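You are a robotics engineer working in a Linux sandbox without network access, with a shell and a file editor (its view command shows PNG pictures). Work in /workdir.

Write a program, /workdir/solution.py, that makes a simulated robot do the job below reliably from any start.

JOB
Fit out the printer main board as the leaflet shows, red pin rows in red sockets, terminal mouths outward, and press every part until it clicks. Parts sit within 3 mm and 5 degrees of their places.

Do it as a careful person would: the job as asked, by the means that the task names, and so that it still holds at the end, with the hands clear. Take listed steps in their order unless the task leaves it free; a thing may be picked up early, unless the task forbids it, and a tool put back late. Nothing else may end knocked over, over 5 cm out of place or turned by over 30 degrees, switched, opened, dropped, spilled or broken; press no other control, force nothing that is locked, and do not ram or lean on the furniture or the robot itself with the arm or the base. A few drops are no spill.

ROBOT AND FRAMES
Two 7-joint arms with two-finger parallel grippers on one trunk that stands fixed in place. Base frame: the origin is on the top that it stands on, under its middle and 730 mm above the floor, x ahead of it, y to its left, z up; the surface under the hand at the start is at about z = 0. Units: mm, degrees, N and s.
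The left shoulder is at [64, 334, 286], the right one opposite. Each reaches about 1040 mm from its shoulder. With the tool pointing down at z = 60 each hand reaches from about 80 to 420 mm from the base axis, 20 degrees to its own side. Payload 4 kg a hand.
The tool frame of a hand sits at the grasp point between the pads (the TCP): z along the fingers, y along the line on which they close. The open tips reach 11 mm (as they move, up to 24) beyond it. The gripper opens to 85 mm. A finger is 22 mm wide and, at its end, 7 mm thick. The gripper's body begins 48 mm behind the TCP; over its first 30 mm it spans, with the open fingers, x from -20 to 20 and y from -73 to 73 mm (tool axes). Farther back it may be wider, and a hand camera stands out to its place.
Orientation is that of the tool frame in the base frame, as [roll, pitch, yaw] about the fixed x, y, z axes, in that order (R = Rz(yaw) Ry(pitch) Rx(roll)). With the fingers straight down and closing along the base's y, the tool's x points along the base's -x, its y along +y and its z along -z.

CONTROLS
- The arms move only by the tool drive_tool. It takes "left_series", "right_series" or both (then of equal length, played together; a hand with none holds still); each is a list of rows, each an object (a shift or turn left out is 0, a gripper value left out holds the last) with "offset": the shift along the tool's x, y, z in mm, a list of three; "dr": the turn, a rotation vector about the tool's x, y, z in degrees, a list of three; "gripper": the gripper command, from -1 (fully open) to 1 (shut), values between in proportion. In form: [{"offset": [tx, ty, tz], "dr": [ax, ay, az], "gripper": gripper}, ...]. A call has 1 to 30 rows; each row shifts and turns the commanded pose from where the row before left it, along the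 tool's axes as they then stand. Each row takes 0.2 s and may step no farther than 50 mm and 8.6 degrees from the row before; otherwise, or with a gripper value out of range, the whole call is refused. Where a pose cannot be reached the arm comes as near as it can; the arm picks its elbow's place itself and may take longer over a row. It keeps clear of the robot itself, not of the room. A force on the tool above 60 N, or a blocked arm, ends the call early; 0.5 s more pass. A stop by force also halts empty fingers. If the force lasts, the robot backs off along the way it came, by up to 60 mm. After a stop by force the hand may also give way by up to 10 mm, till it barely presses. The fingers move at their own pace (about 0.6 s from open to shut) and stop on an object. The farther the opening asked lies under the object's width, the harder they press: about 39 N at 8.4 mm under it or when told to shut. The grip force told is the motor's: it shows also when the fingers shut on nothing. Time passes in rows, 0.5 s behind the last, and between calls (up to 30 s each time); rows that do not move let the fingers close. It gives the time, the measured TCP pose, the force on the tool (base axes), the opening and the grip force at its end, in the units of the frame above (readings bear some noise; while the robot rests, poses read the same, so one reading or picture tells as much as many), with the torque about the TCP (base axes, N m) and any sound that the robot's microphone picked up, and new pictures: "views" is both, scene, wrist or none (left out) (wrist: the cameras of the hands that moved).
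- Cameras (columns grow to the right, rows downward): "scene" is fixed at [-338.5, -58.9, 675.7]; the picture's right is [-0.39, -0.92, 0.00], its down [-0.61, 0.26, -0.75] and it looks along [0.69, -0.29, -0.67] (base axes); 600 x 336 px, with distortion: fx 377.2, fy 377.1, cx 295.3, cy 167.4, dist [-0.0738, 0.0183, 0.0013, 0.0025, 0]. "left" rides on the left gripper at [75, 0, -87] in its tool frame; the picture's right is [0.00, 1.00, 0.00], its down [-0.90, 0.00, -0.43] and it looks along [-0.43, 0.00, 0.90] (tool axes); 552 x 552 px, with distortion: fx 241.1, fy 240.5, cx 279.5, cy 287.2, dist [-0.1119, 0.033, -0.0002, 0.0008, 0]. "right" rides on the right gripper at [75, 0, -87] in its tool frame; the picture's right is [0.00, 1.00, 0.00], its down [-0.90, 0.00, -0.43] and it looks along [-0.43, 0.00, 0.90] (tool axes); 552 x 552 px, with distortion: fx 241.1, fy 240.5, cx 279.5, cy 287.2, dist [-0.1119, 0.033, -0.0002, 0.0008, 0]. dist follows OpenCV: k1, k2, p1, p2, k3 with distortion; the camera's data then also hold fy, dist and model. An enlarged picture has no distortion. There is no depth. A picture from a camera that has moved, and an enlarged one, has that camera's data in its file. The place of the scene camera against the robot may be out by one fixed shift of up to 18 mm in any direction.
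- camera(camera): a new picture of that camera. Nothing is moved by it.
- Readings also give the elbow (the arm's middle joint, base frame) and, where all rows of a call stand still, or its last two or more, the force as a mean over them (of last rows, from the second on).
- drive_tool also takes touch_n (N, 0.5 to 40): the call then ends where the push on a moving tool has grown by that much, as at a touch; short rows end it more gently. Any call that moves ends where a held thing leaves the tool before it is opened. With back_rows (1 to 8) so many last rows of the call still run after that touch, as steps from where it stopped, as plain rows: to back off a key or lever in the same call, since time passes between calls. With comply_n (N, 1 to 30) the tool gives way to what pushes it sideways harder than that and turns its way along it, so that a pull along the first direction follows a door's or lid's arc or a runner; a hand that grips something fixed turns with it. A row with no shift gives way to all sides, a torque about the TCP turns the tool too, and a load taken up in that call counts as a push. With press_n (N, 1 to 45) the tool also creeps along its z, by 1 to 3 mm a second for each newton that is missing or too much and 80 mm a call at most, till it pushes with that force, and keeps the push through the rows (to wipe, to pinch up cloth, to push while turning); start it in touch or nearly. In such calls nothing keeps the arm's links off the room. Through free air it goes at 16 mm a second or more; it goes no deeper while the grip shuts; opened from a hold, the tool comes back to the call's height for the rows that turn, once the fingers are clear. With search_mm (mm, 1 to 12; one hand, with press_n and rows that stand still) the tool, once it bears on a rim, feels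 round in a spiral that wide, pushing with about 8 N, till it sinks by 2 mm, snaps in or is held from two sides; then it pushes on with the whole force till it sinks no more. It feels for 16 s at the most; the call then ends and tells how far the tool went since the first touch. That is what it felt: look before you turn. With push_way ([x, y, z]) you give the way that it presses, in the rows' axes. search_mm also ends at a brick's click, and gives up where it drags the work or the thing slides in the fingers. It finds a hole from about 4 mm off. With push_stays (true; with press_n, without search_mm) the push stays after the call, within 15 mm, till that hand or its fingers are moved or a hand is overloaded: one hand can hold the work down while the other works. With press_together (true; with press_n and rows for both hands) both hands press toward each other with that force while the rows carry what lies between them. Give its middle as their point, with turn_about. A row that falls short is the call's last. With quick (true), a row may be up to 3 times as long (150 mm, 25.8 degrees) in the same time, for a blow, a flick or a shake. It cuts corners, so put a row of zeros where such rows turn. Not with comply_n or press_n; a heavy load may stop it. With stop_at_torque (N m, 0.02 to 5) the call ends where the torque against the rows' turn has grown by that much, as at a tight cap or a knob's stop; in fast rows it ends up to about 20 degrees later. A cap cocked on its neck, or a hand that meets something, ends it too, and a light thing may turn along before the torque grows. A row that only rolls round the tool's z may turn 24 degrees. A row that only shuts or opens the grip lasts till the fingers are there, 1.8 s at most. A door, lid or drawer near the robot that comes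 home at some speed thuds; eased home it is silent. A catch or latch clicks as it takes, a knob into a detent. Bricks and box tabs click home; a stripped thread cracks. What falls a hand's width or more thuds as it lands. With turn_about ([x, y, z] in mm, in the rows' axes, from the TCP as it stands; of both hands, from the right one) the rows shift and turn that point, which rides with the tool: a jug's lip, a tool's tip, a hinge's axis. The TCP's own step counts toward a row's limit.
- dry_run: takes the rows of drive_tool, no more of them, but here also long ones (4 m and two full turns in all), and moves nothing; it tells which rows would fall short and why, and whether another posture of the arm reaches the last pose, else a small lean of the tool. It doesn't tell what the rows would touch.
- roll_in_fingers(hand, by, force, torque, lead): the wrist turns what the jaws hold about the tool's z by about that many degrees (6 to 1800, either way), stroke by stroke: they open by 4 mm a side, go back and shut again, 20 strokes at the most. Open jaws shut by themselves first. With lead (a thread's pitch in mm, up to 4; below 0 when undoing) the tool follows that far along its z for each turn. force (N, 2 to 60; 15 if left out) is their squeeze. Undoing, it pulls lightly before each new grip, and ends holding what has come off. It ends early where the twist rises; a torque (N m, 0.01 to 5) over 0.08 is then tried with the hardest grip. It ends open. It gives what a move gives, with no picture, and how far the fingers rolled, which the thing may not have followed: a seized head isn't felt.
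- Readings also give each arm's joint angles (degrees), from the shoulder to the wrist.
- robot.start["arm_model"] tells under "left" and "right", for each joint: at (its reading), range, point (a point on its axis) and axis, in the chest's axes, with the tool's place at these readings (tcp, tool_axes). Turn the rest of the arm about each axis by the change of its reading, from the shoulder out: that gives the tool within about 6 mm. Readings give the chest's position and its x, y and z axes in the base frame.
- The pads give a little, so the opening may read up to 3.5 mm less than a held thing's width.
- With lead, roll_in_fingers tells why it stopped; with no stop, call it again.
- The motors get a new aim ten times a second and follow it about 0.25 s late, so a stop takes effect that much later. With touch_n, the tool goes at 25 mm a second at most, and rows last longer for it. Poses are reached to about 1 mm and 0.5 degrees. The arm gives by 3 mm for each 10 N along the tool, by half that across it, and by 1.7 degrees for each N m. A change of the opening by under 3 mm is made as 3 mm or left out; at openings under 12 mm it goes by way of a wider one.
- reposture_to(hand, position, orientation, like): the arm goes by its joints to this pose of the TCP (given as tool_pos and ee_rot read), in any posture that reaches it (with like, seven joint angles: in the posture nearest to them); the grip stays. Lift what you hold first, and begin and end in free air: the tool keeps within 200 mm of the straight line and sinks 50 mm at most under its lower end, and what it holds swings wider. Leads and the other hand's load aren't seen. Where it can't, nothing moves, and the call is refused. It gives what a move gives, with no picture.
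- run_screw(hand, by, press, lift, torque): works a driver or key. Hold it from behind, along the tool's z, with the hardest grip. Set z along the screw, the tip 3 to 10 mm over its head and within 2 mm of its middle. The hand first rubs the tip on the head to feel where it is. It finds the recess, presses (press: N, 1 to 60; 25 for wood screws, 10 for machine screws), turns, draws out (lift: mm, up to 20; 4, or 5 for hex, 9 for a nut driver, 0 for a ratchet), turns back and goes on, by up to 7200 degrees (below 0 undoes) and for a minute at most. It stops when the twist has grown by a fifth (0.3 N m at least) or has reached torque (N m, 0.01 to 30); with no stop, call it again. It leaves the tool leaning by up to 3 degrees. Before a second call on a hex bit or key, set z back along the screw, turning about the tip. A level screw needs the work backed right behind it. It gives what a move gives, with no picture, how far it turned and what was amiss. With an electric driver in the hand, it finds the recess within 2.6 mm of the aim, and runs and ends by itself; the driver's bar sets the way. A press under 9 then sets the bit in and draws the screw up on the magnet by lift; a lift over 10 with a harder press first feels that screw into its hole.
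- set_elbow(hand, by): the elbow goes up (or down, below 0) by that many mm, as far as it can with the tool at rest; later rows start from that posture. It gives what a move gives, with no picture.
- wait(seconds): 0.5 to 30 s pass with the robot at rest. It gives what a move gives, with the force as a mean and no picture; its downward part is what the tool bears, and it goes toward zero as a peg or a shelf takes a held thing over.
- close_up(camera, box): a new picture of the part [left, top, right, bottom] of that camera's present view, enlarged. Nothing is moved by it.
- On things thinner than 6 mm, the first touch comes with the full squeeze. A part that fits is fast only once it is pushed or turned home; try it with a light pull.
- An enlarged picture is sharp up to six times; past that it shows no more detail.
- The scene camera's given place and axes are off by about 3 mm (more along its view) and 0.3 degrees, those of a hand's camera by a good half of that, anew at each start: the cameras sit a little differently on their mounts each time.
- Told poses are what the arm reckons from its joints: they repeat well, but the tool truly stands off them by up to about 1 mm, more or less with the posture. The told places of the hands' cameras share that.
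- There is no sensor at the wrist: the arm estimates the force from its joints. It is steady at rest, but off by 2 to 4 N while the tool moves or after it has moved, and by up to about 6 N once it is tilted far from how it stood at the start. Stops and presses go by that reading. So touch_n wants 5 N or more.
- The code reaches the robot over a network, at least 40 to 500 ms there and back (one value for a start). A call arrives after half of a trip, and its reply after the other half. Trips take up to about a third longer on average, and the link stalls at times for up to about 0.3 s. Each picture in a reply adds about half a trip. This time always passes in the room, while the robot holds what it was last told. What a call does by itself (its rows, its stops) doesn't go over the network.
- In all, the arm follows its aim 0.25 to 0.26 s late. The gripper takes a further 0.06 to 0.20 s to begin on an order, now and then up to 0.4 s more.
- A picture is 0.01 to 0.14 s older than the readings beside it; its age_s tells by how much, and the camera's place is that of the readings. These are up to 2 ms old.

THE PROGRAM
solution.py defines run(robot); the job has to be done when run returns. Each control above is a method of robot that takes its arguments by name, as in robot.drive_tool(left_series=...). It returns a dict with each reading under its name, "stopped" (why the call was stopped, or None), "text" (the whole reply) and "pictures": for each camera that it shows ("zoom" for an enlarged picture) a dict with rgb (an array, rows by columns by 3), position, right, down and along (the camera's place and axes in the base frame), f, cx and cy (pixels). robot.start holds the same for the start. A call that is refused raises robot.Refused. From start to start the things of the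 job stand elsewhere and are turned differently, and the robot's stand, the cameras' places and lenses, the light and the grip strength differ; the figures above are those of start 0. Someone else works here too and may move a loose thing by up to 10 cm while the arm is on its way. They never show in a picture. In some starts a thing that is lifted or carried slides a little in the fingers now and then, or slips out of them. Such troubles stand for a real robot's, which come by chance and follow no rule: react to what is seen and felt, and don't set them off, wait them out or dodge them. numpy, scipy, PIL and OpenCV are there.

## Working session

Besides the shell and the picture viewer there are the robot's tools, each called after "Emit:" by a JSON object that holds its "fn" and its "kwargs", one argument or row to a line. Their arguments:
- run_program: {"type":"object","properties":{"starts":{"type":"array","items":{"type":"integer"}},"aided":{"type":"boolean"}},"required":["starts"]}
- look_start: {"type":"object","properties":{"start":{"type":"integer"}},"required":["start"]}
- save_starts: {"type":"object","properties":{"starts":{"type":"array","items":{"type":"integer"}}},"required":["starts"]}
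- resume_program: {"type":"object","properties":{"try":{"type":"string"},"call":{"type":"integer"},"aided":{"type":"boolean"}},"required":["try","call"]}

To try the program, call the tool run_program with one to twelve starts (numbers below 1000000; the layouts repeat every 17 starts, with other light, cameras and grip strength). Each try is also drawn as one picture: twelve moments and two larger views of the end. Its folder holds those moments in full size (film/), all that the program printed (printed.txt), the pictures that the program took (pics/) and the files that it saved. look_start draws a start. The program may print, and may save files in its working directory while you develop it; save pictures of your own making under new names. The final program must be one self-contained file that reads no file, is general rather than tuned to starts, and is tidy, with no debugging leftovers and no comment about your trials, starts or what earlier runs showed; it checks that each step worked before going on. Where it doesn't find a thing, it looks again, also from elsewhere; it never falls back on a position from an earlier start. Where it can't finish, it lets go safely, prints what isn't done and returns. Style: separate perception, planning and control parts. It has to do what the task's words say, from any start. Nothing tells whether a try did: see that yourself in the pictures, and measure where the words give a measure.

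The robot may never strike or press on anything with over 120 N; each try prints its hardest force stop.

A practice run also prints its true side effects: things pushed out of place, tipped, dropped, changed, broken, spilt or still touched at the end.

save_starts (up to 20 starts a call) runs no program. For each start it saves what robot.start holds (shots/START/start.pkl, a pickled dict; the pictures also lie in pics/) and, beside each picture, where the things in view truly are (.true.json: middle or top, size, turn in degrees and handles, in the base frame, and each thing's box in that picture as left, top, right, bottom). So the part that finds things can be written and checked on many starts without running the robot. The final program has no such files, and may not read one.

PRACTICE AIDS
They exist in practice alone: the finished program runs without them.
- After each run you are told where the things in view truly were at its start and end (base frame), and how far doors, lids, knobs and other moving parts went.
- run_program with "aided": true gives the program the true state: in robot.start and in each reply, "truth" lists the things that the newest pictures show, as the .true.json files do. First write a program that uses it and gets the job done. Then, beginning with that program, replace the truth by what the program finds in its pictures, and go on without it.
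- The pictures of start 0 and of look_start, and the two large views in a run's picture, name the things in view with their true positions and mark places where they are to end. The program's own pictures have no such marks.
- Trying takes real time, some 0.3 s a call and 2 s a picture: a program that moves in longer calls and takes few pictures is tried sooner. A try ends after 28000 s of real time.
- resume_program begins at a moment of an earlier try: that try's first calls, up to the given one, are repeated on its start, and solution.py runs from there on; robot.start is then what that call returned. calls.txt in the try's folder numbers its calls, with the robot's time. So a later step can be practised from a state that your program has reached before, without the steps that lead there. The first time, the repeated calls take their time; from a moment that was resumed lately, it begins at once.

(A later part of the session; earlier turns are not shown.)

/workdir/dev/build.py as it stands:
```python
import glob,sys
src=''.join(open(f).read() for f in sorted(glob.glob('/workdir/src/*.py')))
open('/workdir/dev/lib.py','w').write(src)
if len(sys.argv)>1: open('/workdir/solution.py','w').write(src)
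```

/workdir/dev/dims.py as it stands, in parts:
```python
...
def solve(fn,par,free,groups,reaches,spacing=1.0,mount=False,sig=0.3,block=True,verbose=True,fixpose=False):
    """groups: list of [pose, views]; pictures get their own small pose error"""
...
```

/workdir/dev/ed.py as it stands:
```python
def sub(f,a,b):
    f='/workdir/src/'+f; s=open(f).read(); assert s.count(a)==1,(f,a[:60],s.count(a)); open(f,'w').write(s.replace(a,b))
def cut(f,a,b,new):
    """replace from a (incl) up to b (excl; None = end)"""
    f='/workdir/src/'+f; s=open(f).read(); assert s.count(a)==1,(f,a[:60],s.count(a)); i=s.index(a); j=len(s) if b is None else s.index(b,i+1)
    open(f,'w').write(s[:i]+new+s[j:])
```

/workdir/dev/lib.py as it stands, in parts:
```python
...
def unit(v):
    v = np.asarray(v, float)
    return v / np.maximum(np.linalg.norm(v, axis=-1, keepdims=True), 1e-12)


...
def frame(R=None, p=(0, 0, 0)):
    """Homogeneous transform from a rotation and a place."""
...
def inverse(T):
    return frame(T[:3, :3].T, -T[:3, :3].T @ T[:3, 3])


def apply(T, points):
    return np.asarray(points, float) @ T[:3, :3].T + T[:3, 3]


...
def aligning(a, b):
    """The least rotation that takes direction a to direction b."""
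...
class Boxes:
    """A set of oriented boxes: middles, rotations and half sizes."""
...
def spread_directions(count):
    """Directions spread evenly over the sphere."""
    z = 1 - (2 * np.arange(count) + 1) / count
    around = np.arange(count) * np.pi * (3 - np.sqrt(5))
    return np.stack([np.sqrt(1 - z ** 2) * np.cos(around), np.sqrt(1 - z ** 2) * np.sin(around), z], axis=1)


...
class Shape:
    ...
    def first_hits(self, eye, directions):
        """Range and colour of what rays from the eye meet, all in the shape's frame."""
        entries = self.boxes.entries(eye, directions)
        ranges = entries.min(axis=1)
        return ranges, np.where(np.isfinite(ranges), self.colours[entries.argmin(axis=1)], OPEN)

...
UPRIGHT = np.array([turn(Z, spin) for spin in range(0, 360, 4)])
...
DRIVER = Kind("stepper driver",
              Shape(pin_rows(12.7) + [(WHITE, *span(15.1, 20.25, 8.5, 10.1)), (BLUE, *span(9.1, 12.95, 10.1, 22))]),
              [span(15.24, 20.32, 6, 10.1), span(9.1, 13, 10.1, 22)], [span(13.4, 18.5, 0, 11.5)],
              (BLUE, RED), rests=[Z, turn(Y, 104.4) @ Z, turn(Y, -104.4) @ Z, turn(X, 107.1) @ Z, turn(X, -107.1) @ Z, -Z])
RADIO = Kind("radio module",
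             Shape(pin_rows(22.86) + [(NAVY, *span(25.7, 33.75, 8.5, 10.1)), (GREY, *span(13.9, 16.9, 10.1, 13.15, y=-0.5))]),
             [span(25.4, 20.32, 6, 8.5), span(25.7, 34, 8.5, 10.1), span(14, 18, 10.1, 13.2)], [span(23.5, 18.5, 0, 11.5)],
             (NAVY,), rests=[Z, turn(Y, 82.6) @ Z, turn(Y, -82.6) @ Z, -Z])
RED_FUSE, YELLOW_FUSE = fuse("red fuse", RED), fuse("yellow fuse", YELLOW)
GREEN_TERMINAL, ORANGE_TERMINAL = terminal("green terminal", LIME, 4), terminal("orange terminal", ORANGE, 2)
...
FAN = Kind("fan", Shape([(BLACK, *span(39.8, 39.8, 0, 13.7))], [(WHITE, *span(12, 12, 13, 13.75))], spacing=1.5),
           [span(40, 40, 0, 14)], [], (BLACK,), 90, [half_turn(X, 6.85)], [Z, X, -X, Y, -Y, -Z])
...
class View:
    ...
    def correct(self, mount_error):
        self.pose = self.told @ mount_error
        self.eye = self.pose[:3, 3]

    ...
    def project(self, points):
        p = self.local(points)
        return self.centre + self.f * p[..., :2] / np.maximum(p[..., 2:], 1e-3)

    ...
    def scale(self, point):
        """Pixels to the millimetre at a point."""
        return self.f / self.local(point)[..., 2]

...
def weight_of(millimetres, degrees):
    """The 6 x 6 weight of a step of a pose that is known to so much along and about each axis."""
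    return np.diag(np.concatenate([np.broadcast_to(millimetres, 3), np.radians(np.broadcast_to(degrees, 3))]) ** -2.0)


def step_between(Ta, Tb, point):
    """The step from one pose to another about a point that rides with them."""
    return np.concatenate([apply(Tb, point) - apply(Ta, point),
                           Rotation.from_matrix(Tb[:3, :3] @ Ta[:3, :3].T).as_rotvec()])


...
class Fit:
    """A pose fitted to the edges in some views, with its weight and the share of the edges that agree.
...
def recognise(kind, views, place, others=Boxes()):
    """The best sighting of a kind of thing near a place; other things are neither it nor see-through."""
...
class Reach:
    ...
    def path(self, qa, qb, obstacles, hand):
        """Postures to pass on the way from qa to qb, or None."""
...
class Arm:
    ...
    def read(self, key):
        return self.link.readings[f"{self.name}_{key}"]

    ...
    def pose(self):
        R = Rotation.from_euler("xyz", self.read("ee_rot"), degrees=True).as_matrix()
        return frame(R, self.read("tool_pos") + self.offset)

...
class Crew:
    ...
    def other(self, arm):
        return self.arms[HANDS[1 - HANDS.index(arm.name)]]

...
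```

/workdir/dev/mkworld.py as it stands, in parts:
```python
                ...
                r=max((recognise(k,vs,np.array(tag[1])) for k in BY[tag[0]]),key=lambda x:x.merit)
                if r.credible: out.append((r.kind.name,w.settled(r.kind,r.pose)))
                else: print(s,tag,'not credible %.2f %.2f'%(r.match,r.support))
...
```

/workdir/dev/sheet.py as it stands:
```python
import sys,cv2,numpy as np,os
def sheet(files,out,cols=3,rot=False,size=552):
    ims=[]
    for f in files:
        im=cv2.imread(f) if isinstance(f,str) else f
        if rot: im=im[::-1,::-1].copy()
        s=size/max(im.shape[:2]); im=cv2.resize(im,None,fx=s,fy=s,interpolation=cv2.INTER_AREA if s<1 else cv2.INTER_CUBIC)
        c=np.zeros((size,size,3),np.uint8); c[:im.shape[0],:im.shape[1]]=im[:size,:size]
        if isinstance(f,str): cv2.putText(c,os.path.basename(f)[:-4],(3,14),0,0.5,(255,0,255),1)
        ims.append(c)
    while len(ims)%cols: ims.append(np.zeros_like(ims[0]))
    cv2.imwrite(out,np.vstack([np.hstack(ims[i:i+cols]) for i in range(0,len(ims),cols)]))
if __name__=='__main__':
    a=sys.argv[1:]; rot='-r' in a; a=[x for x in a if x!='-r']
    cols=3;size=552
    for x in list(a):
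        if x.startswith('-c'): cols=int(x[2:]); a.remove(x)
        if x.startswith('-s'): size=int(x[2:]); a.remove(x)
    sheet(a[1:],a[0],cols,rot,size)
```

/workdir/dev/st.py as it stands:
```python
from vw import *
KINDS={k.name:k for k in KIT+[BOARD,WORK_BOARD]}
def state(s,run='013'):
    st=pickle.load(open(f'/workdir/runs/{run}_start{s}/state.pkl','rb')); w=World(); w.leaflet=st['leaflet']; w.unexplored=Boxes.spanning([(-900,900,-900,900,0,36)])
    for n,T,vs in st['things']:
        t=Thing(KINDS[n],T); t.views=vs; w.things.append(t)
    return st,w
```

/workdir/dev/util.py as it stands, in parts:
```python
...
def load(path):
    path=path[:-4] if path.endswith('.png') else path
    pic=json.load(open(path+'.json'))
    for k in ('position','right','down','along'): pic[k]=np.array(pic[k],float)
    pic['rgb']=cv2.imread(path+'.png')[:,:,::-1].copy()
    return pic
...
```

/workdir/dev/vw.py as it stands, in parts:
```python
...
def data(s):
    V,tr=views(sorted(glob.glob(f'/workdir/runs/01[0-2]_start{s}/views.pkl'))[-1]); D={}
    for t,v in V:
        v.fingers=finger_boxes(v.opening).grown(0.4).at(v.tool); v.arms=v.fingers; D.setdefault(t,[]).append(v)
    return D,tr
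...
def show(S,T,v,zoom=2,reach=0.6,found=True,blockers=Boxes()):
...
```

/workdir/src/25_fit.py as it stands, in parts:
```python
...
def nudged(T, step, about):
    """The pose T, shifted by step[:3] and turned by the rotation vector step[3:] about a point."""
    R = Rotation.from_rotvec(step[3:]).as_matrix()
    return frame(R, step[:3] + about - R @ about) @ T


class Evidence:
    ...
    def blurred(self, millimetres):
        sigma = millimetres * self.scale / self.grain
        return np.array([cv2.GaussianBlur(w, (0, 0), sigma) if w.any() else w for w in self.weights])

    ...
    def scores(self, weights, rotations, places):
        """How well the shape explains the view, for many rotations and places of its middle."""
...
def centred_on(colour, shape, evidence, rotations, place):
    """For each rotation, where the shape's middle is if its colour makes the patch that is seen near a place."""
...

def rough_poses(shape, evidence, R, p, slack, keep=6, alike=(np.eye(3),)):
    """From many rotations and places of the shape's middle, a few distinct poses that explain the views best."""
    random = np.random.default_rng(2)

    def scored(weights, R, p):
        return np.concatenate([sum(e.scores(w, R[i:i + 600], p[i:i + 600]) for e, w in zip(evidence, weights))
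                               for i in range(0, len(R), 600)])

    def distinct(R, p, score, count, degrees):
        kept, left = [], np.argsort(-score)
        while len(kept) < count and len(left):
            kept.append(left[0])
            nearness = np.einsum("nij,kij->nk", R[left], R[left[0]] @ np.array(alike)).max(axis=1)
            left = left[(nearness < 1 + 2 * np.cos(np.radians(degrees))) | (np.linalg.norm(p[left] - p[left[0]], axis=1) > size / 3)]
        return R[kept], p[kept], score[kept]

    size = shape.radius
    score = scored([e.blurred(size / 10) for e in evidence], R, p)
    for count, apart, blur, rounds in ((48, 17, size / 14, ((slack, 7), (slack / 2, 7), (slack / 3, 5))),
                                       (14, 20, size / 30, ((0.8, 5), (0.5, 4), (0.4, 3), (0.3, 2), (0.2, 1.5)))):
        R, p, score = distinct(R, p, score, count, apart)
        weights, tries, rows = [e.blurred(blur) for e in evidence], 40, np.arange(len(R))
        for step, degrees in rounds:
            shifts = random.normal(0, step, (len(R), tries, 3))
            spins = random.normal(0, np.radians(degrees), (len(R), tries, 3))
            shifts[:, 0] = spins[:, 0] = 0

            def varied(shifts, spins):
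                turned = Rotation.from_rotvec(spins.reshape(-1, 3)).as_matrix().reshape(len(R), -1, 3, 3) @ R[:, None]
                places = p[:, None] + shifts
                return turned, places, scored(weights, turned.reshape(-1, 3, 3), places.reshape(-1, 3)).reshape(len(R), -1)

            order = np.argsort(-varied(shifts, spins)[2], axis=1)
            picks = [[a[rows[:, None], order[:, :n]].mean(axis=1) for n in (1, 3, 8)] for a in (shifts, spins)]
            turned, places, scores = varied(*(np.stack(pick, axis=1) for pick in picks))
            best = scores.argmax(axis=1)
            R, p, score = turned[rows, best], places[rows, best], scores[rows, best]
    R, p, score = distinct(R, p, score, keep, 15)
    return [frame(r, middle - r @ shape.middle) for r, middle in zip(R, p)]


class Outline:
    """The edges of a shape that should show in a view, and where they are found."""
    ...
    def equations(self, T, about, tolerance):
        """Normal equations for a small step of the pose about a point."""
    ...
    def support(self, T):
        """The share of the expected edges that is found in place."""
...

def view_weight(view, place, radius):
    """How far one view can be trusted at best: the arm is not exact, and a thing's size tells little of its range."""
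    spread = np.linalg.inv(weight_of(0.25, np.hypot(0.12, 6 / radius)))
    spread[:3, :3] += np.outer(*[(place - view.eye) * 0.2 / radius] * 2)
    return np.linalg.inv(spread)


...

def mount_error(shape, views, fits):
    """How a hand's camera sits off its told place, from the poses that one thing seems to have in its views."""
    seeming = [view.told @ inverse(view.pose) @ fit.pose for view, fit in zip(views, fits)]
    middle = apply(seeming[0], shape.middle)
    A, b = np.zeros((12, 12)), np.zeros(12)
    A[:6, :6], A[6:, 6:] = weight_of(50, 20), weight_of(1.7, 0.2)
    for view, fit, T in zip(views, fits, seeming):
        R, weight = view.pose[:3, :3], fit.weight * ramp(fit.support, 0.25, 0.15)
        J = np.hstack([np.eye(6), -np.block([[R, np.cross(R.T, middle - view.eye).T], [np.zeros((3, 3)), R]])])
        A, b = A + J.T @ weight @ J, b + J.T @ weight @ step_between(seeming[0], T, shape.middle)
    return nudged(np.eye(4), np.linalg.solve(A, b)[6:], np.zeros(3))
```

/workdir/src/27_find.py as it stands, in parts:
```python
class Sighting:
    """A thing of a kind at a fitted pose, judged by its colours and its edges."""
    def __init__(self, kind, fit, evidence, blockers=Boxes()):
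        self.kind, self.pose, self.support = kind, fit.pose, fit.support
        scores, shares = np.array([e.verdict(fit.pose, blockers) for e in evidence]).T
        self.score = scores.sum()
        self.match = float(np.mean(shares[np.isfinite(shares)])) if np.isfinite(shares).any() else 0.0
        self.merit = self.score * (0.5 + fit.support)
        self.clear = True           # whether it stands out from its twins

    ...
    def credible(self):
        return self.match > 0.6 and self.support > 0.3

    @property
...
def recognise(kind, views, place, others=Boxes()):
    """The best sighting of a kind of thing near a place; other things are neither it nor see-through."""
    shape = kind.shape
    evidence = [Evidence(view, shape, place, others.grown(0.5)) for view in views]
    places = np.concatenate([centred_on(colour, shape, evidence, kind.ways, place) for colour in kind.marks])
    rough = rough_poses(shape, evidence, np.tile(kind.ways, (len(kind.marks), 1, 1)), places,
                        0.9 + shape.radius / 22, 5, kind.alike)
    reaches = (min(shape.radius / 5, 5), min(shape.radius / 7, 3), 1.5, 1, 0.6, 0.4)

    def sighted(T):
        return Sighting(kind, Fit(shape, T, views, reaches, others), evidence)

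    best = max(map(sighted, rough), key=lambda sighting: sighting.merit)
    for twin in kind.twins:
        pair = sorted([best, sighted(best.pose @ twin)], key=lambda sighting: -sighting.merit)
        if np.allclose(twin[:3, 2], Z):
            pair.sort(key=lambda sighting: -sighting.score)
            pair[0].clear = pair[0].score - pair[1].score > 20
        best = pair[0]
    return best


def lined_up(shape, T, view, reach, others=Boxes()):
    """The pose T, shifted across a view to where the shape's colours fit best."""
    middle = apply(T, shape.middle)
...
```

View /workdir/v/a.png

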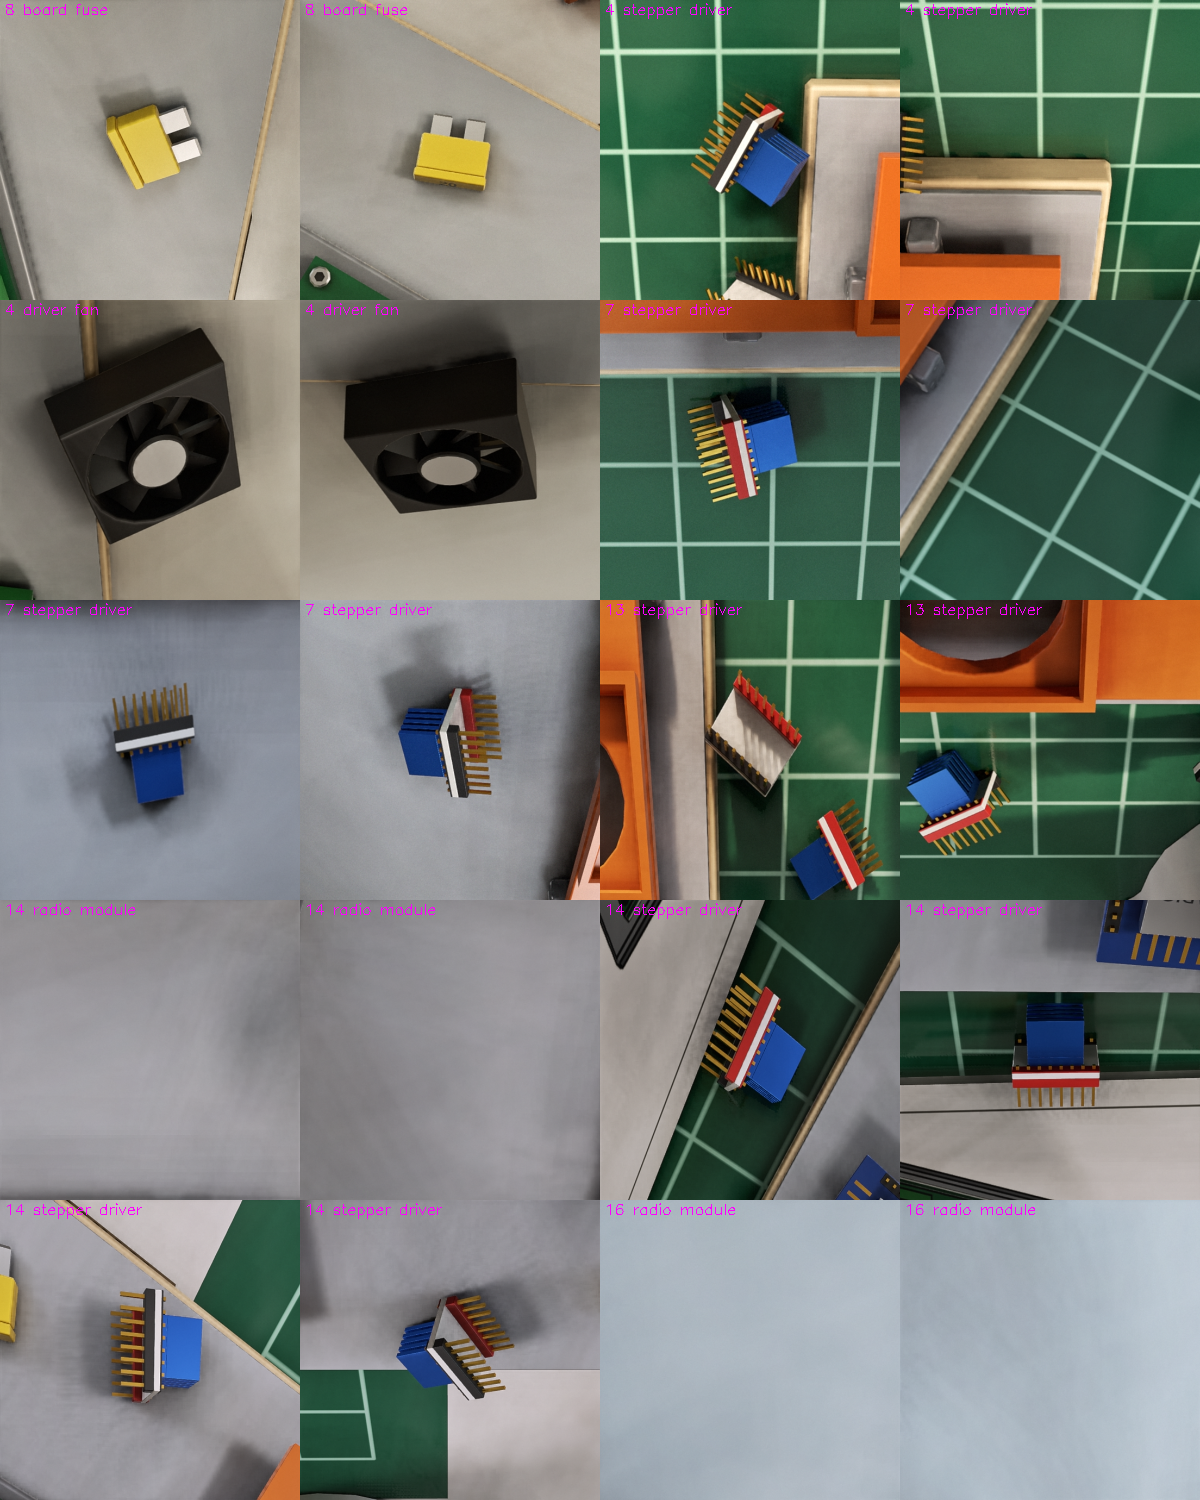

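```bash
cd /workdir/dev; export OMP_NUM_THREADS=1; cat > t7.py <<'EOF'
from vw import *
cal={**pickle.load(open('/workdir/dev/cal_0.pkl','rb')),**pickle.load(open('/workdir/dev/cal_8.pkl','rb'))}
ims=[]
for s,key,k in ((8,(236.0, -352.0, 14.0),YELLOW_FUSE),(4,(260.0, -435.0, 15.0),FAN),(7,(148.0, -138.0, 19.0),DRIVER),(14,(311.0, -72.0, 7.0),DRIVER),(14,(189.0, -266.0, 19.0),DRIVER)):
    D,tr=data(s)
    for tag,vs in D.items():
        if isinstance(tag,tuple) and tag[1]==key:
            for v in vs: v.correct(cal[s,v.hand][0])
            r=recognise(k,vs,np.array(key)); print(s,k.name,[v.hand for v in vs],r.match,r.support,apply(r.pose,k.shape.middle)-key)
            for v in vs:
                f=Fit(k.shape,r.pose,[v],(3,2,1.2,0.7,0.4),prior=(r.pose,weight_of(2,5))); print('    single',f.support,step_between(r.pose,f.pose,k.shape.middle)[:3])
                im=show(k.shape,r.pose,v); c=(v.project(apply(r.pose,k.shape.middle))*2).astype(int); h=int(k.shape.radius*v.scale(np.array(key))*2.2)
                ims.append(cv2.resize(im[max(c[1]-h,0):c[1]+h,max(c[0]-h,0):c[0]+h],(400,400)))
while len(ims)%4: ims.append(ims[0]*0)
cv2.imwrite('/workdir/v/a.png',np.vstack([np.hstack(ims[i:i+4]) for i in range(0,len(ims),4)]))
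EOF
python3 t7.py
```

```text
8 yellow fuse ['right', 'right'] 0.9369689226150513 0.20912199669419904 [-0.17  0.42  0.97]
    single 0.7981594749661283 [-0.48 -1.11  0.57]
    single 0.817638325019354 [0.63 0.37 0.03]
4 fan ['right', 'right'] 0.9107784032821655 0.26251881042970393 [-0.54  1.75 -5.2 ]
    single 0.3012267816688625 [-0.33 -1.5   2.56]
    single 0.20469480180660019 [ 0.7  -0.66 -0.46]
7 stepper driver ['right', 'left'] 0.8265832662582397 0.2940212384385979 [-0.85 -0.15  1.03]
    single 0.7629490647068957 [ 0.41  0.21 -0.35]
    single 0.7771858542128408 [-0.43 -0.13 -0.03]
14 stepper driver ['left', 'left'] 0.6642860174179077 0.17747076256243377 [-0.64 -1.9   1.79]
    single 0.3876278541051669 [ 0.36 -0.36 -0.49]
    single 0.21912971219099567 [-0.13  1.13  0.32]
14 stepper driver ['left', 'left'] 0.7985188961029053 0.199479539292474 [-0.35 -1.01 -1.08]
    single 0.7607746990338691 [-0.23  0.48  0.41]
    single 0.76909773599935 [ 0.76 -0.18  0.62]
```

View /workdir/v/a.png

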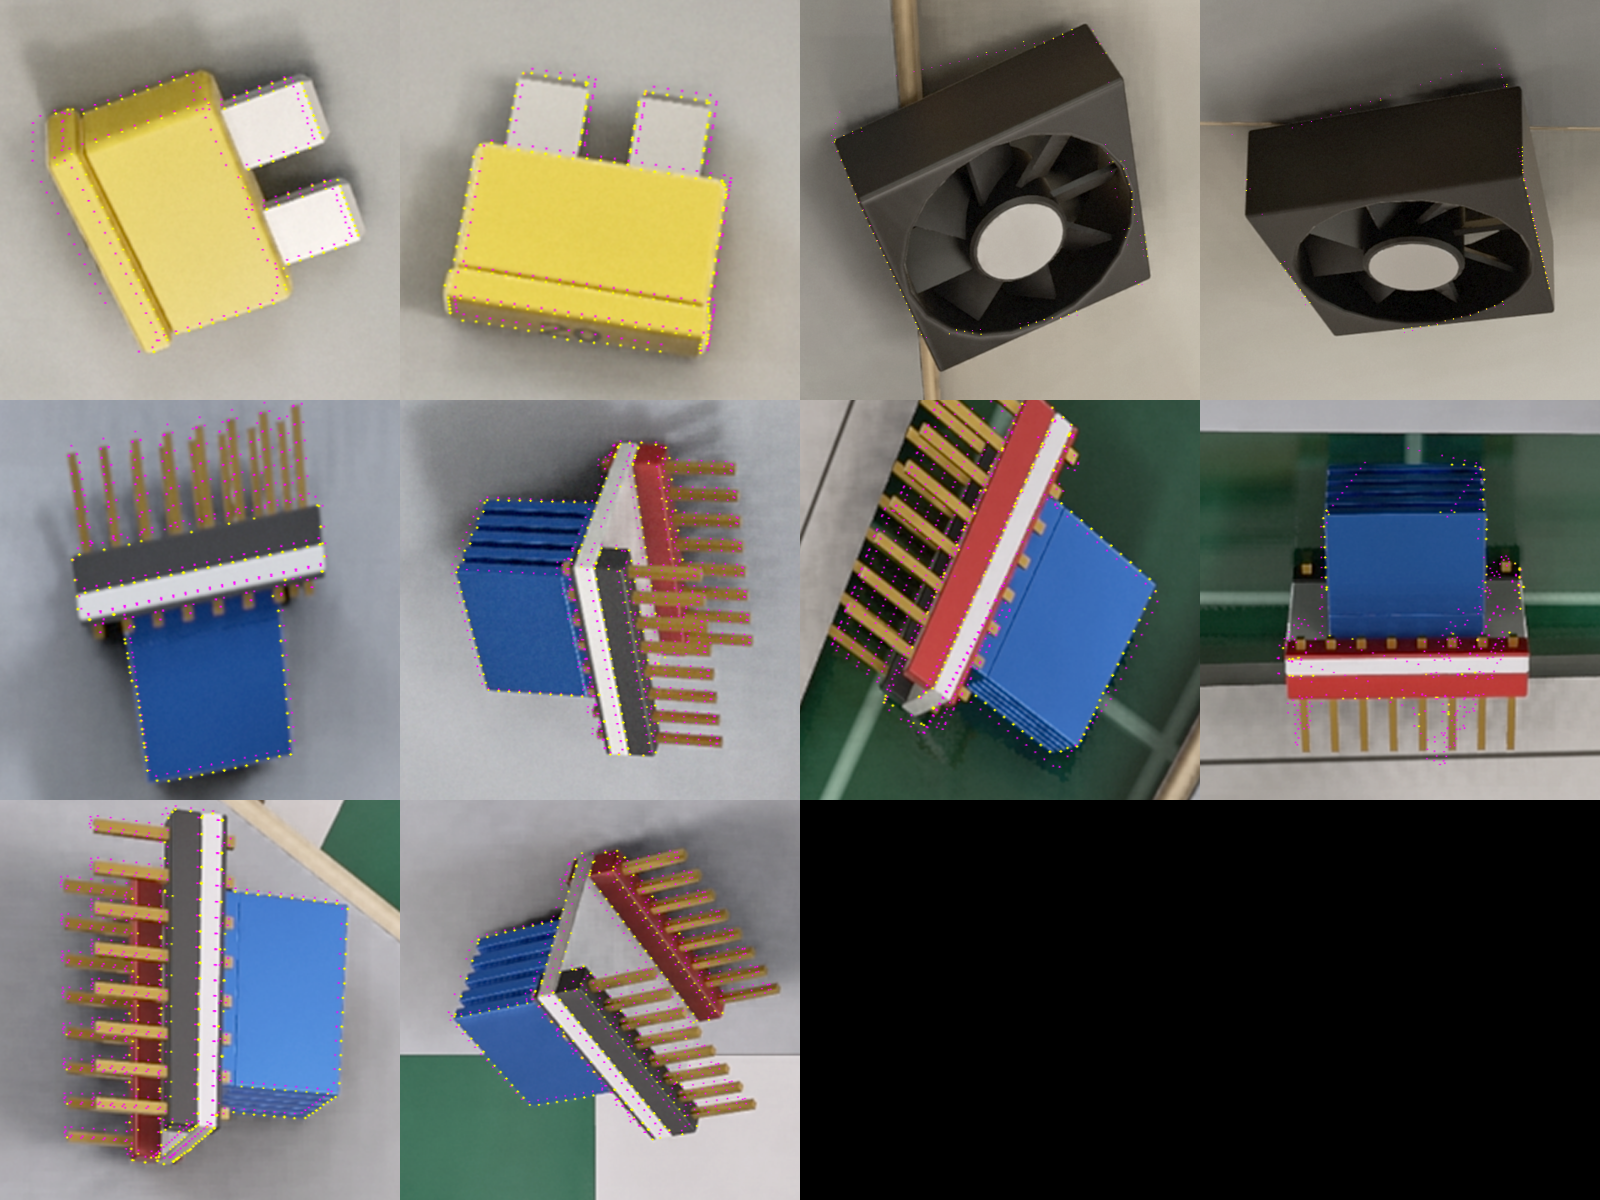

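```bash
cd /workdir && cat > /tmp/e1.py <<'EOF'
import sys; sys.path.insert(0,'/workdir/dev')
from ed import *
cut('25_fit.py','def view_weight(view, place, radius):','def mount_error(','''def view_weight(view, place, radius, astray):
    """How far one view can be trusted at best: its place may be astray, and a thing's size tells little of its range."""
    spread = np.linalg.inv(weight_of(astray, np.hypot(0.12, 6 / radius)))
    spread[:3, :3] += np.outer(*[(place - view.eye) * 0.2 / radius] * 2)
    return np.linalg.inv(spread)


class Fit:
    """A pose fitted to the edges in some views, with its weight and the share of the edges that agree.

    Each view may see the thing a small step off the common pose. A prior is a pose with the weight of a step
    away from it.
    """

    def __init__(self, shape, T, views, reaches=(1.2, 0.7, 0.4), blockers=Boxes(), prior=None):
        about = apply(T, shape.middle)
        trusts = [view_weight(view, about, shape.radius, 0.2 if len(views) == 1 else 0.5) for view in views]
        asides, seeming = np.zeros((len(views), 6)), [T] * len(views)
        for reach in reaches:
            outlines = [Outline(shape, own, view, reach, view.fingers + blockers) for view, own in zip(views, seeming)]
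            for tolerance in (reach, reach / 2, reach / 3):
                H, g = map(np.array, zip(*(outline.equations(own, about, tolerance) for outline, own in zip(outlines, seeming))))
                g = g[..., None] + H @ asides[..., None]
                loose = np.linalg.inv(H + trusts)
                self.weight = A = np.sum(H - H @ loose @ H, axis=0)
                b = np.sum(g - H @ loose @ g, axis=0)[:, 0]
                if prior is not None:
                    A, b = A + prior[1], b + prior[1] @ step_between(T, prior[0], shape.middle)
                step = np.linalg.solve(A + weight_of(4 * reach, np.degrees(4 * reach / shape.radius)), b)
                T, asides = nudged(T, step, about), (loose @ (g - H @ step[:, None]))[..., 0]
                about = apply(T, shape.middle)
                seeming = [nudged(T, aside, about) for aside in asides]
        expected = [outline.expected for outline in outlines]
        found = [outline.support(own) for outline, own in zip(outlines, seeming)]
        self.pose, self.support = T, float(np.dot(found, expected) / max(sum(expected), 8))


''')
EOF
python3 /tmp/e1.py && python3 dev/build.py; cd dev; export OMP_NUM_THREADS=1
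python3 - <<'EOF'
s=open('mkworld.py').read()
s=s.replace("                if r.credible:","                print('R',s,r.kind.name.replace(' ','_'),'%.2f %.2f %.1f'%(r.match,r.support,np.linalg.norm(apply(r.pose,r.kind.shape.middle)-tag[1])),tag[1])\n                if r.credible:")
open('mkworld.py','w').write(s)
EOF
(python3 mkworld.py 0 1 2 3 4 5 6 7 9 > a.txt 2>&1 &) ; python3 mkworld.py 8 10 11 12 13 14 15 16 > b.txt 2>&1; sleep 15; cat a.txt b.txt | grep ^R | sort -k5 -n | head -32;  cat a.txt b.txt | grep ^R | sort -k6 -n | tail -12
```

```text
R 14 radio_module 0.23 0.00 10.1 (198.0, -136.0, 19.0)
R 16 radio_module 0.24 0.00 4.8 (207.0, -177.0, 19.0)
R 4 stepper_driver 0.37 0.07 8.4 (-17.0, -148.0, 12.0)
R 7 stepper_driver 0.28 0.08 7.8 (16.0, -179.0, 7.0)
R 13 stepper_driver 0.37 0.15 1.5 (60.0, -223.0, 11.0)
R 14 stepper_driver 0.63 0.28 1.6 (311.0, -72.0, 7.0)
R 13 orange_terminal 0.99 0.36 5.6 (165.0, -344.0, 7.0)
R 4 fan 0.91 0.36 3.6 (260.0, -435.0, 15.0)
R 2 stepper_driver 0.63 0.40 1.8 (156.0, -158.0, 19.0)
R 8 green_terminal 0.84 0.40 3.2 (366.0, -305.0, 19.0)
R 0 stepper_driver 0.66 0.46 1.5 (228.0, -79.0, 19.0)
R 4 radio_module 0.67 0.46 1.7 (106.0, -96.0, 19.0)
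R 2 green_terminal 0.89 0.47 1.3 (416.0, -233.0, 11.0)
R 5 radio_module 0.73 0.47 1.0 (180.0, -29.0, 12.0)
R 4 green_terminal 0.78 0.51 0.5 (250.0, -350.0, 19.0)
R 14 fan_bridge 0.87 0.57 4.6 (116.0, -160.0, 26.0)
R 13 radio_module 0.85 0.58 1.4 (215.0, -92.0, 19.0)
R 4 fan_bridge 0.90 0.59 1.3 (76.0, -168.0, 26.0)
R 4 stepper_driver 0.78 0.59 1.6 (110.0, -28.0, 19.0)
R 5 stepper_driver 0.81 0.61 1.5 (83.0, -265.0, 9.0)
R 7 stepper_driver 0.81 0.61 1.8 (93.0, -251.0, 9.0)
R 10 radio_module 0.75 0.62 1.2 (121.0, 7.0, 12.0)
R 8 orange_terminal 1.00 0.62 1.2 (181.0, -398.0, 7.0)
R 4 orange_terminal 0.99 0.63 1.5 (371.0, -248.0, 19.0)
R 10 orange_terminal 1.00 0.64 0.3 (335.0, -160.0, 7.0)
R 12 stepper_driver 0.78 0.64 0.9 (33.0, -206.0, 11.0)
R 2 fan 0.95 0.64 2.5 (150.0, -313.0, 17.0)
R 3 stepper_driver 0.72 0.64 2.8 (173.0, 8.0, 9.0)
R 1 radio_module 0.82 0.65 1.9 (216.0, -134.0, 19.0)
R 12 radio_module 0.86 0.65 0.8 (172.0, -71.0, 19.0)
R 12 stepper_driver 0.87 0.65 1.3 (243.0, -52.0, 9.0)
R 5 stepper_driver 0.75 0.65 2.0 (110.0, 19.0, 9.0)
R 2 fan 0.95 0.64 2.5 (150.0, -313.0, 17.0)
R 2 fan_bridge 0.88 0.66 2.6 (81.0, -180.0, 26.0)
R 3 stepper_driver 0.72 0.64 2.8 (173.0, 8.0, 9.0)
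R 8 red_fuse 0.98 0.81 2.8 (384.0, -254.0, 14.0)
R 8 green_terminal 0.84 0.40 3.2 (366.0, -305.0, 19.0)
R 4 fan 0.91 0.36 3.6 (260.0, -435.0, 15.0)
R 14 fan_bridge 0.87 0.57 4.6 (116.0, -160.0, 26.0)
R 16 radio_module 0.24 0.00 4.8 (207.0, -177.0, 19.0)
R 13 orange_terminal 0.99 0.36 5.6 (165.0, -344.0, 7.0)
R 7 stepper_driver 0.28 0.08 7.8 (16.0, -179.0, 7.0)
R 4 stepper_driver 0.37 0.07 8.4 (-17.0, -148.0, 12.0)
R 14 radio_module 0.23 0.00 10.1 (198.0, -136.0, 19.0)
```

```bash
cd /workdir/dev; export OMP_NUM_THREADS=1; cat > t7.py <<'EOF'
from vw import *
cal={**pickle.load(open('/workdir/dev/cal_0.pkl','rb')),**pickle.load(open('/workdir/dev/cal_8.pkl','rb'))}
ims=[]
HARD=((13,(165.0, -344.0, 7.0),ORANGE_TERMINAL),(2,(156.0, -158.0, 19.0),DRIVER),(8,(366.0, -305.0, 19.0),GREEN_TERMINAL),(0,(228.0, -79.0, 19.0),DRIVER),(4,(106.0, -96.0, 19.0),RADIO),(2,(416.0, -233.0, 11.0),GREEN_TERMINAL),(5,(180.0, -29.0, 12.0),RADIO),(4,(250.0, -350.0, 19.0),GREEN_TERMINAL),(4,(260.0, -435.0, 15.0),FAN),(14,(311.0, -72.0, 7.0),DRIVER))
def vs_of(s,key):
    D,tr=data(s)
    for tag,vs in D.items():
        if isinstance(tag,tuple) and tag[1]==key:
            for v in vs: v.correct(cal[s,v.hand][0])
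            return vs
def crop(k,T,v,n=300):
    im=cv2.resize((255*(v.rgb[:,:,::-1]/255.)**0.7).astype(np.uint8),None,fx=2,fy=2,interpolation=cv2.INTER_CUBIC)
    m=apply(T,k.shape.middle); P=apply(T,k.shape.edge_points); sight=k.shape.edge_probes-apply(inverse(T),v.eye)
    vis=k.shape.first_hits(apply(inverse(T),v.eye),unit(sight))[0]>np.linalg.norm(sight,axis=1)
    for p in (v.project(P[vis])*2).astype(int): cv2.circle(im,tuple(p),2,(255,0,255),-1)
    c=(v.project(m)*2).astype(int); h=int(k.shape.radius*v.scale(m)*2.4)
    return cv2.resize(im[max(c[1]-h,0):c[1]+h,max(c[0]-h,0):c[0]+h],(n,n),interpolation=cv2.INTER_AREA)
if __name__=='__main__':
  for s,key,k in HARD:
    vs=vs_of(s,key); r=recognise(k,vs,np.array(key)); print(s,k.name,[v.hand for v in vs],r.match,r.support,apply(r.pose,k.shape.middle)-key)
    ims+=[crop(k,r.pose,v,350) for v in vs]
  cv2.imwrite('/workdir/v/a.png',np.vstack([np.hstack(ims[i:i+4]) for i in range(0,len(ims),4)]))
EOF
python3 t7.py
```

```text
13 orange terminal ['left', 'left'] 0.9866658449172974 0.3550351784643146 [ 3.35  4.4  -0.84]
2 stepper driver ['left', 'left'] 0.6307344436645508 0.4027040162870709 [-0.8  -1.11  1.11]
8 green terminal ['right', 'right'] 0.8431205749511719 0.3954080551733175 [-0.37 -1.22  2.93]
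0 stepper driver ['left', 'left'] 0.661375105381012 0.45935832706757523 [-0.64  0.74 -1.15]
4 radio module ['left', 'left'] 0.6708309650421143 0.46185056767772464 [ 1.54  0.69 -0.03]
2 green terminal ['right', 'right'] 0.8918584585189819 0.4748411222645703 [ 0.13 -1.06 -0.82]
5 radio module ['left', 'left'] 0.73353111743927 0.47147907685128015 [ 0.59  0.56 -0.63]
4 green terminal ['right', 'right'] 0.7835654616355896 0.5146638591052877 [-0.38 -0.27 -0.19]
4 fan ['right', 'right'] 0.9072800874710083 0.35952537526161227 [-0.55  1.26 -3.36]
14 stepper driver ['left', 'left'] 0.6273271441459656 0.2810797599081427 [-0.04 -1.3   0.94]
```

View /workdir/v/a.png

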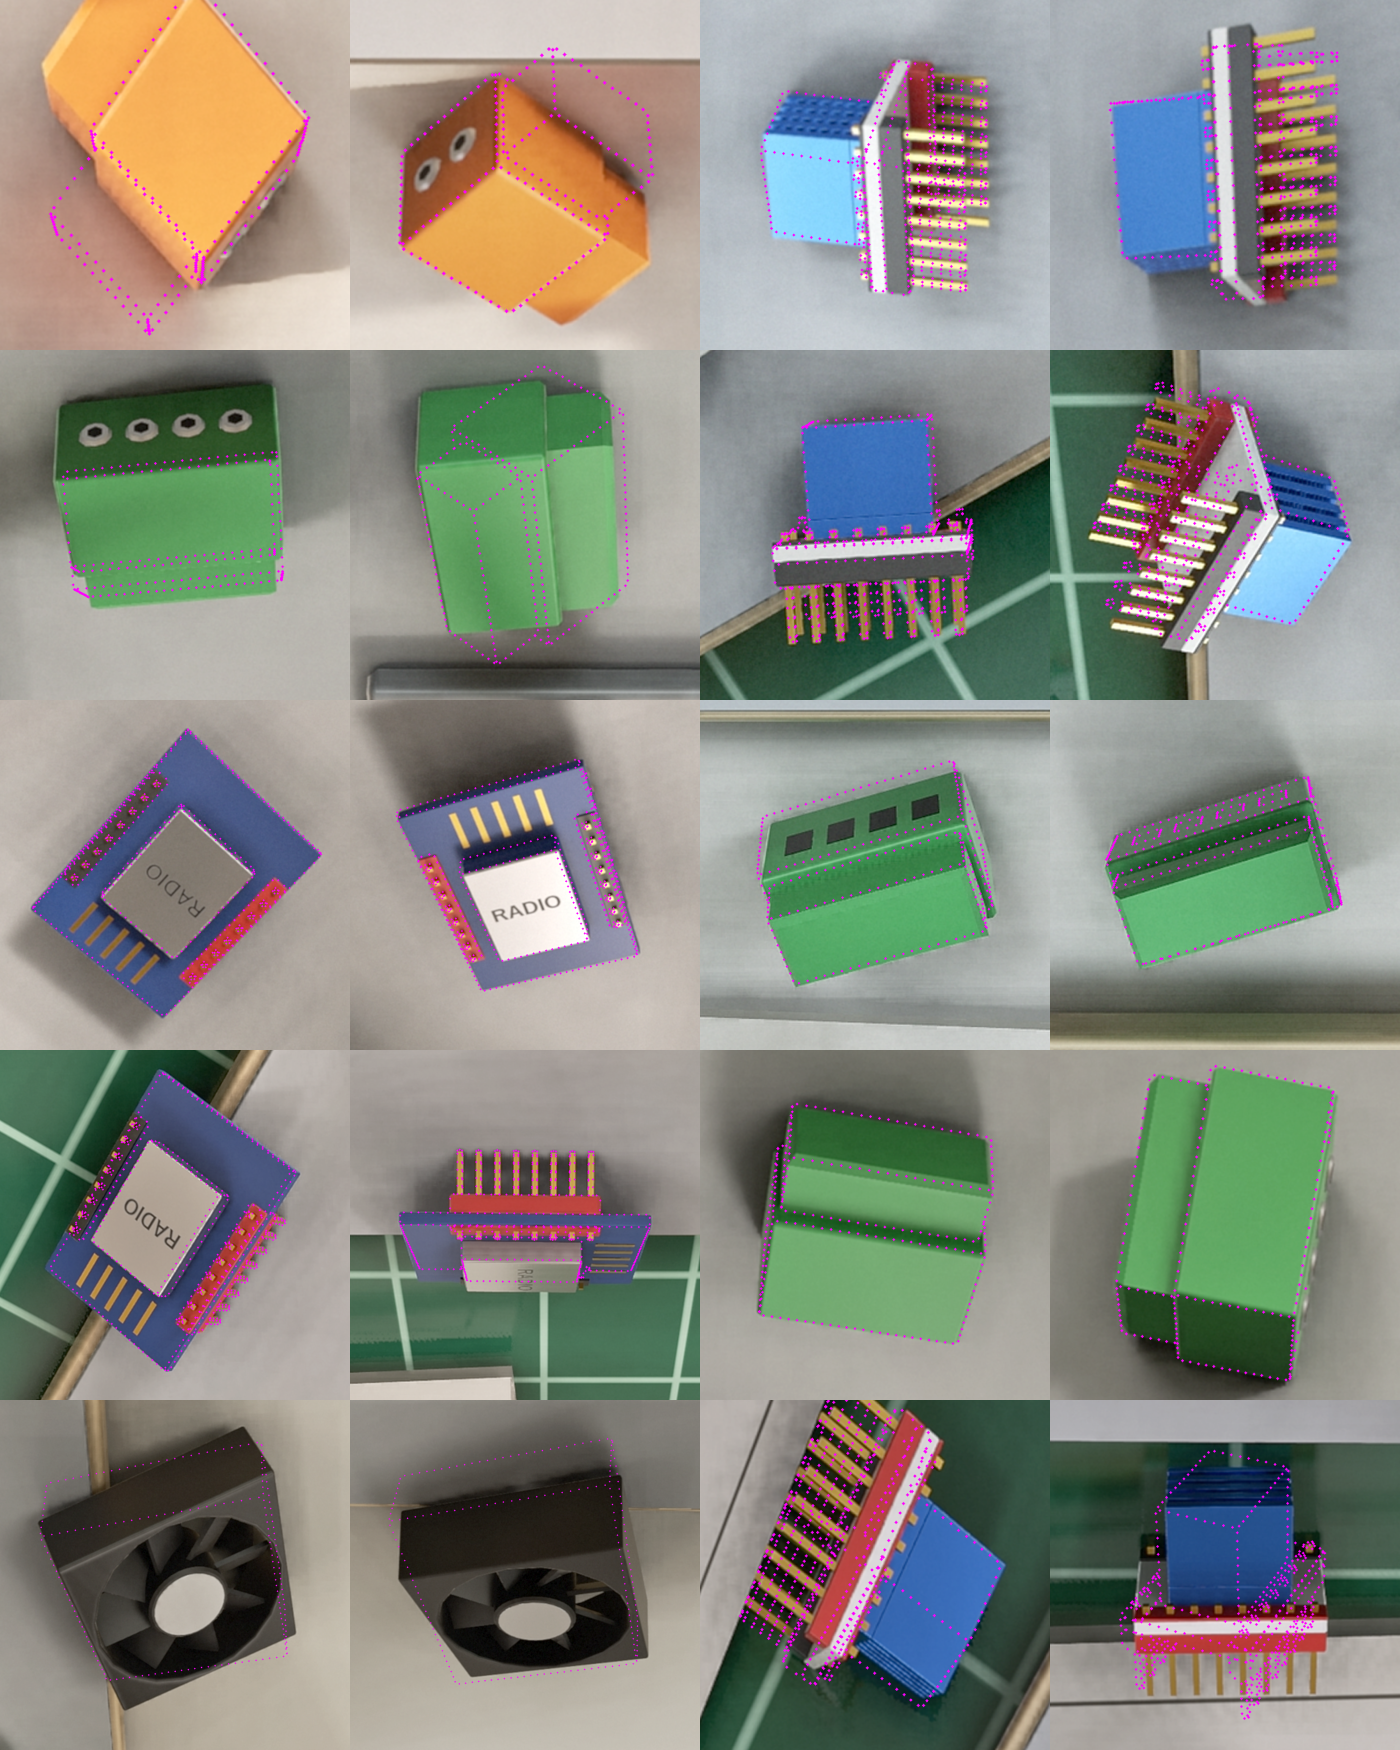

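```bash
cd /workdir && cat > /tmp/e1.py <<'EOF'
import sys; sys.path.insert(0,'/workdir/dev')
from ed import *
cut('25_fit.py','def rough_poses(','''    size = shape.radius
''','''def scored(evidence, weights, R, p):
    """How well a shape explains all views, for many rotations and places of its middle."""
    return np.concatenate([sum(e.scores(w, R[i:i + 600], p[i:i + 600]) for e, w in zip(evidence, weights))
                           for i in range(0, len(R), 600)])


def distinct(kind, R, p, score, count, degrees):
    """The best of some rotations and places that differ from each other."""
    kept, left = [], np.argsort(-score)
    while len(kept) < count and len(left):
        kept.append(left[0])
        nearness = np.einsum("nij,kij->nk", R[left], R[left[0]] @ np.array(kind.alike)).max(axis=1)
        apart = np.linalg.norm(p[left] - p[left[0]], axis=1) > kind.shape.radius / 3
        left = left[(nearness < 1 + 2 * np.cos(np.radians(degrees))) | apart]
    return R[kept], p[kept], score[kept]


def placed(kind, evidence, rotations, place):
    """Some rotations, each with the places of the middle that the kind's colours suggest, and their scores."""
    R = np.tile(rotations, (len(kind.marks), 1, 1))
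    p = np.concatenate([centred_on(colour, kind.shape, evidence, rotations, place) for colour in kind.marks])
    return R, p, scored(evidence, [e.blurred(kind.shape.radius / 10) for e in evidence], R, p)


def resting_poses(kind, evidence, place):
    """The few poses of a thing that lies on one of its sides which explain the views' colours best."""
    rotations = np.concatenate([UPRIGHT @ aligning(rest, Z) for rest in kind.rests])
    R, p, _ = distinct(kind, *placed(kind, evidence, rotations, place), 10, 25)
    return [frame(r, middle - r @ kind.shape.middle) for r, middle in zip(R, p)]


def rough_poses(kind, evidence, place):
    """The few poses of a thing that lies in any way which explain the views' colours best."""
    random, shape = np.random.default_rng(2), kind.shape
''')
cut('25_fit.py','''    size = shape.radius
''','''        weights, tries, rows''','''    size, slack = shape.radius, 0.9 + shape.radius / 22
    R, p, score = placed(kind, evidence, kind.ways, place)
    for count, apart, blur, rounds in ((48, 17, size / 14, ((slack, 7), (slack / 2, 7), (slack / 3, 5))),
                                       (14, 20, size / 30, ((0.8, 5), (0.5, 4), (0.4, 3), (0.3, 2), (0.2, 1.5)))):
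        R, p, score = distinct(kind, R, p, score, count, apart)
''')
sub('25_fit.py','''                return turned, places, scored(weights, turned.reshape(-1, 3, 3), places.reshape(-1, 3)).reshape(len(R), -1)''',
'''                scores = scored(evidence, weights, turned.reshape(-1, 3, 3), places.reshape(-1, 3))
                return turned, places, scores.reshape(len(R), -1)''')
sub('25_fit.py','R, p, score = distinct(R, p, score, keep, 15)','R, p, score = distinct(kind, R, p, score, 5, 15)')
cut('27_find.py','''    places = np.concatenate([centred_on''','''    for twin in kind.twins:''','''    reaches = (min(shape.radius / 5, 5), min(shape.radius / 7, 3), 1.5, 1, 0.6, 0.4)

    def sighted(T):
        return Sighting(kind, Fit(shape, T, views, reaches, others), evidence)

    def best_of(poses, *earlier):
        return max([*map(sighted, poses), *earlier], key=lambda sighting: sighting.merit)

    best = best_of(rough_poses(kind, evidence, place))
    if best.match > 0.55 and not best.sure:
        best = best_of(resting_poses(kind, evidence, place), best)
    for degrees in (25, 15):
        if best.match > 0.55 and best.support > 0.25 and not best.sure:
            middle = apply(best.pose, shape.middle)
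            best = best_of([nudged(best.pose, np.append(np.zeros(3), np.radians(degrees) * axis), middle)
                            for axis in spread_directions(10)], best)
''')
sub('27_find.py','self.merit = self.score * (0.5 + fit.support)','self.merit = max(self.score, 1) * fit.support ** 1.5')
sub('27_find.py','''        return self.match > 0.6 and self.support > 0.3
''','''        return self.match > 0.6 and self.support > 0.38

    @property
    def sure(self):
        return self.match > 0.65 and self.support > 0.56
''')
EOF
python3 /tmp/e1.py && python3 dev/build.py; cd dev; export OMP_NUM_THREADS=1; time python3 t7.py
```

```text
13 orange terminal ['left', 'left'] 0.977312445640564 0.5533981396751705 [ 0.76  1.41 -0.25]
2 stepper driver ['left', 'left'] 0.7508710622787476 0.6673871900652905 [-0.61 -1.17  0.46]
8 green terminal ['right', 'right'] 0.7712618112564087 0.6290599448858953 [ 0.06 -0.78  0.41]
0 stepper driver ['left', 'left'] 0.8067328333854675 0.6500447831892318 [-0.42  0.44  0.82]
4 radio module ['left', 'left'] 0.6765152215957642 0.4621907325952787 [1.61 0.53 0.1 ]
2 green terminal ['right', 'right'] 0.8962938785552979 0.6232051894573282 [ 0.19 -0.77 -0.35]
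5 radio module ['left', 'left'] 0.7471939325332642 0.6972732195381847 [1.02 0.7  0.55]
4 green terminal ['right', 'right'] 0.7834802865982056 0.516774553577216 [-0.38 -0.27 -0.2 ]
4 fan ['right', 'right'] 0.9735638499259949 0.7818109425665173 [ 0.02 -0.32  0.32]
14 stepper driver ['left', 'left'] 0.7942577600479126 0.7629460676185078 [-0.11 -1.46  1.38]
real	0m41.288s
user	0m38.564s
sys	0m2.817s
```

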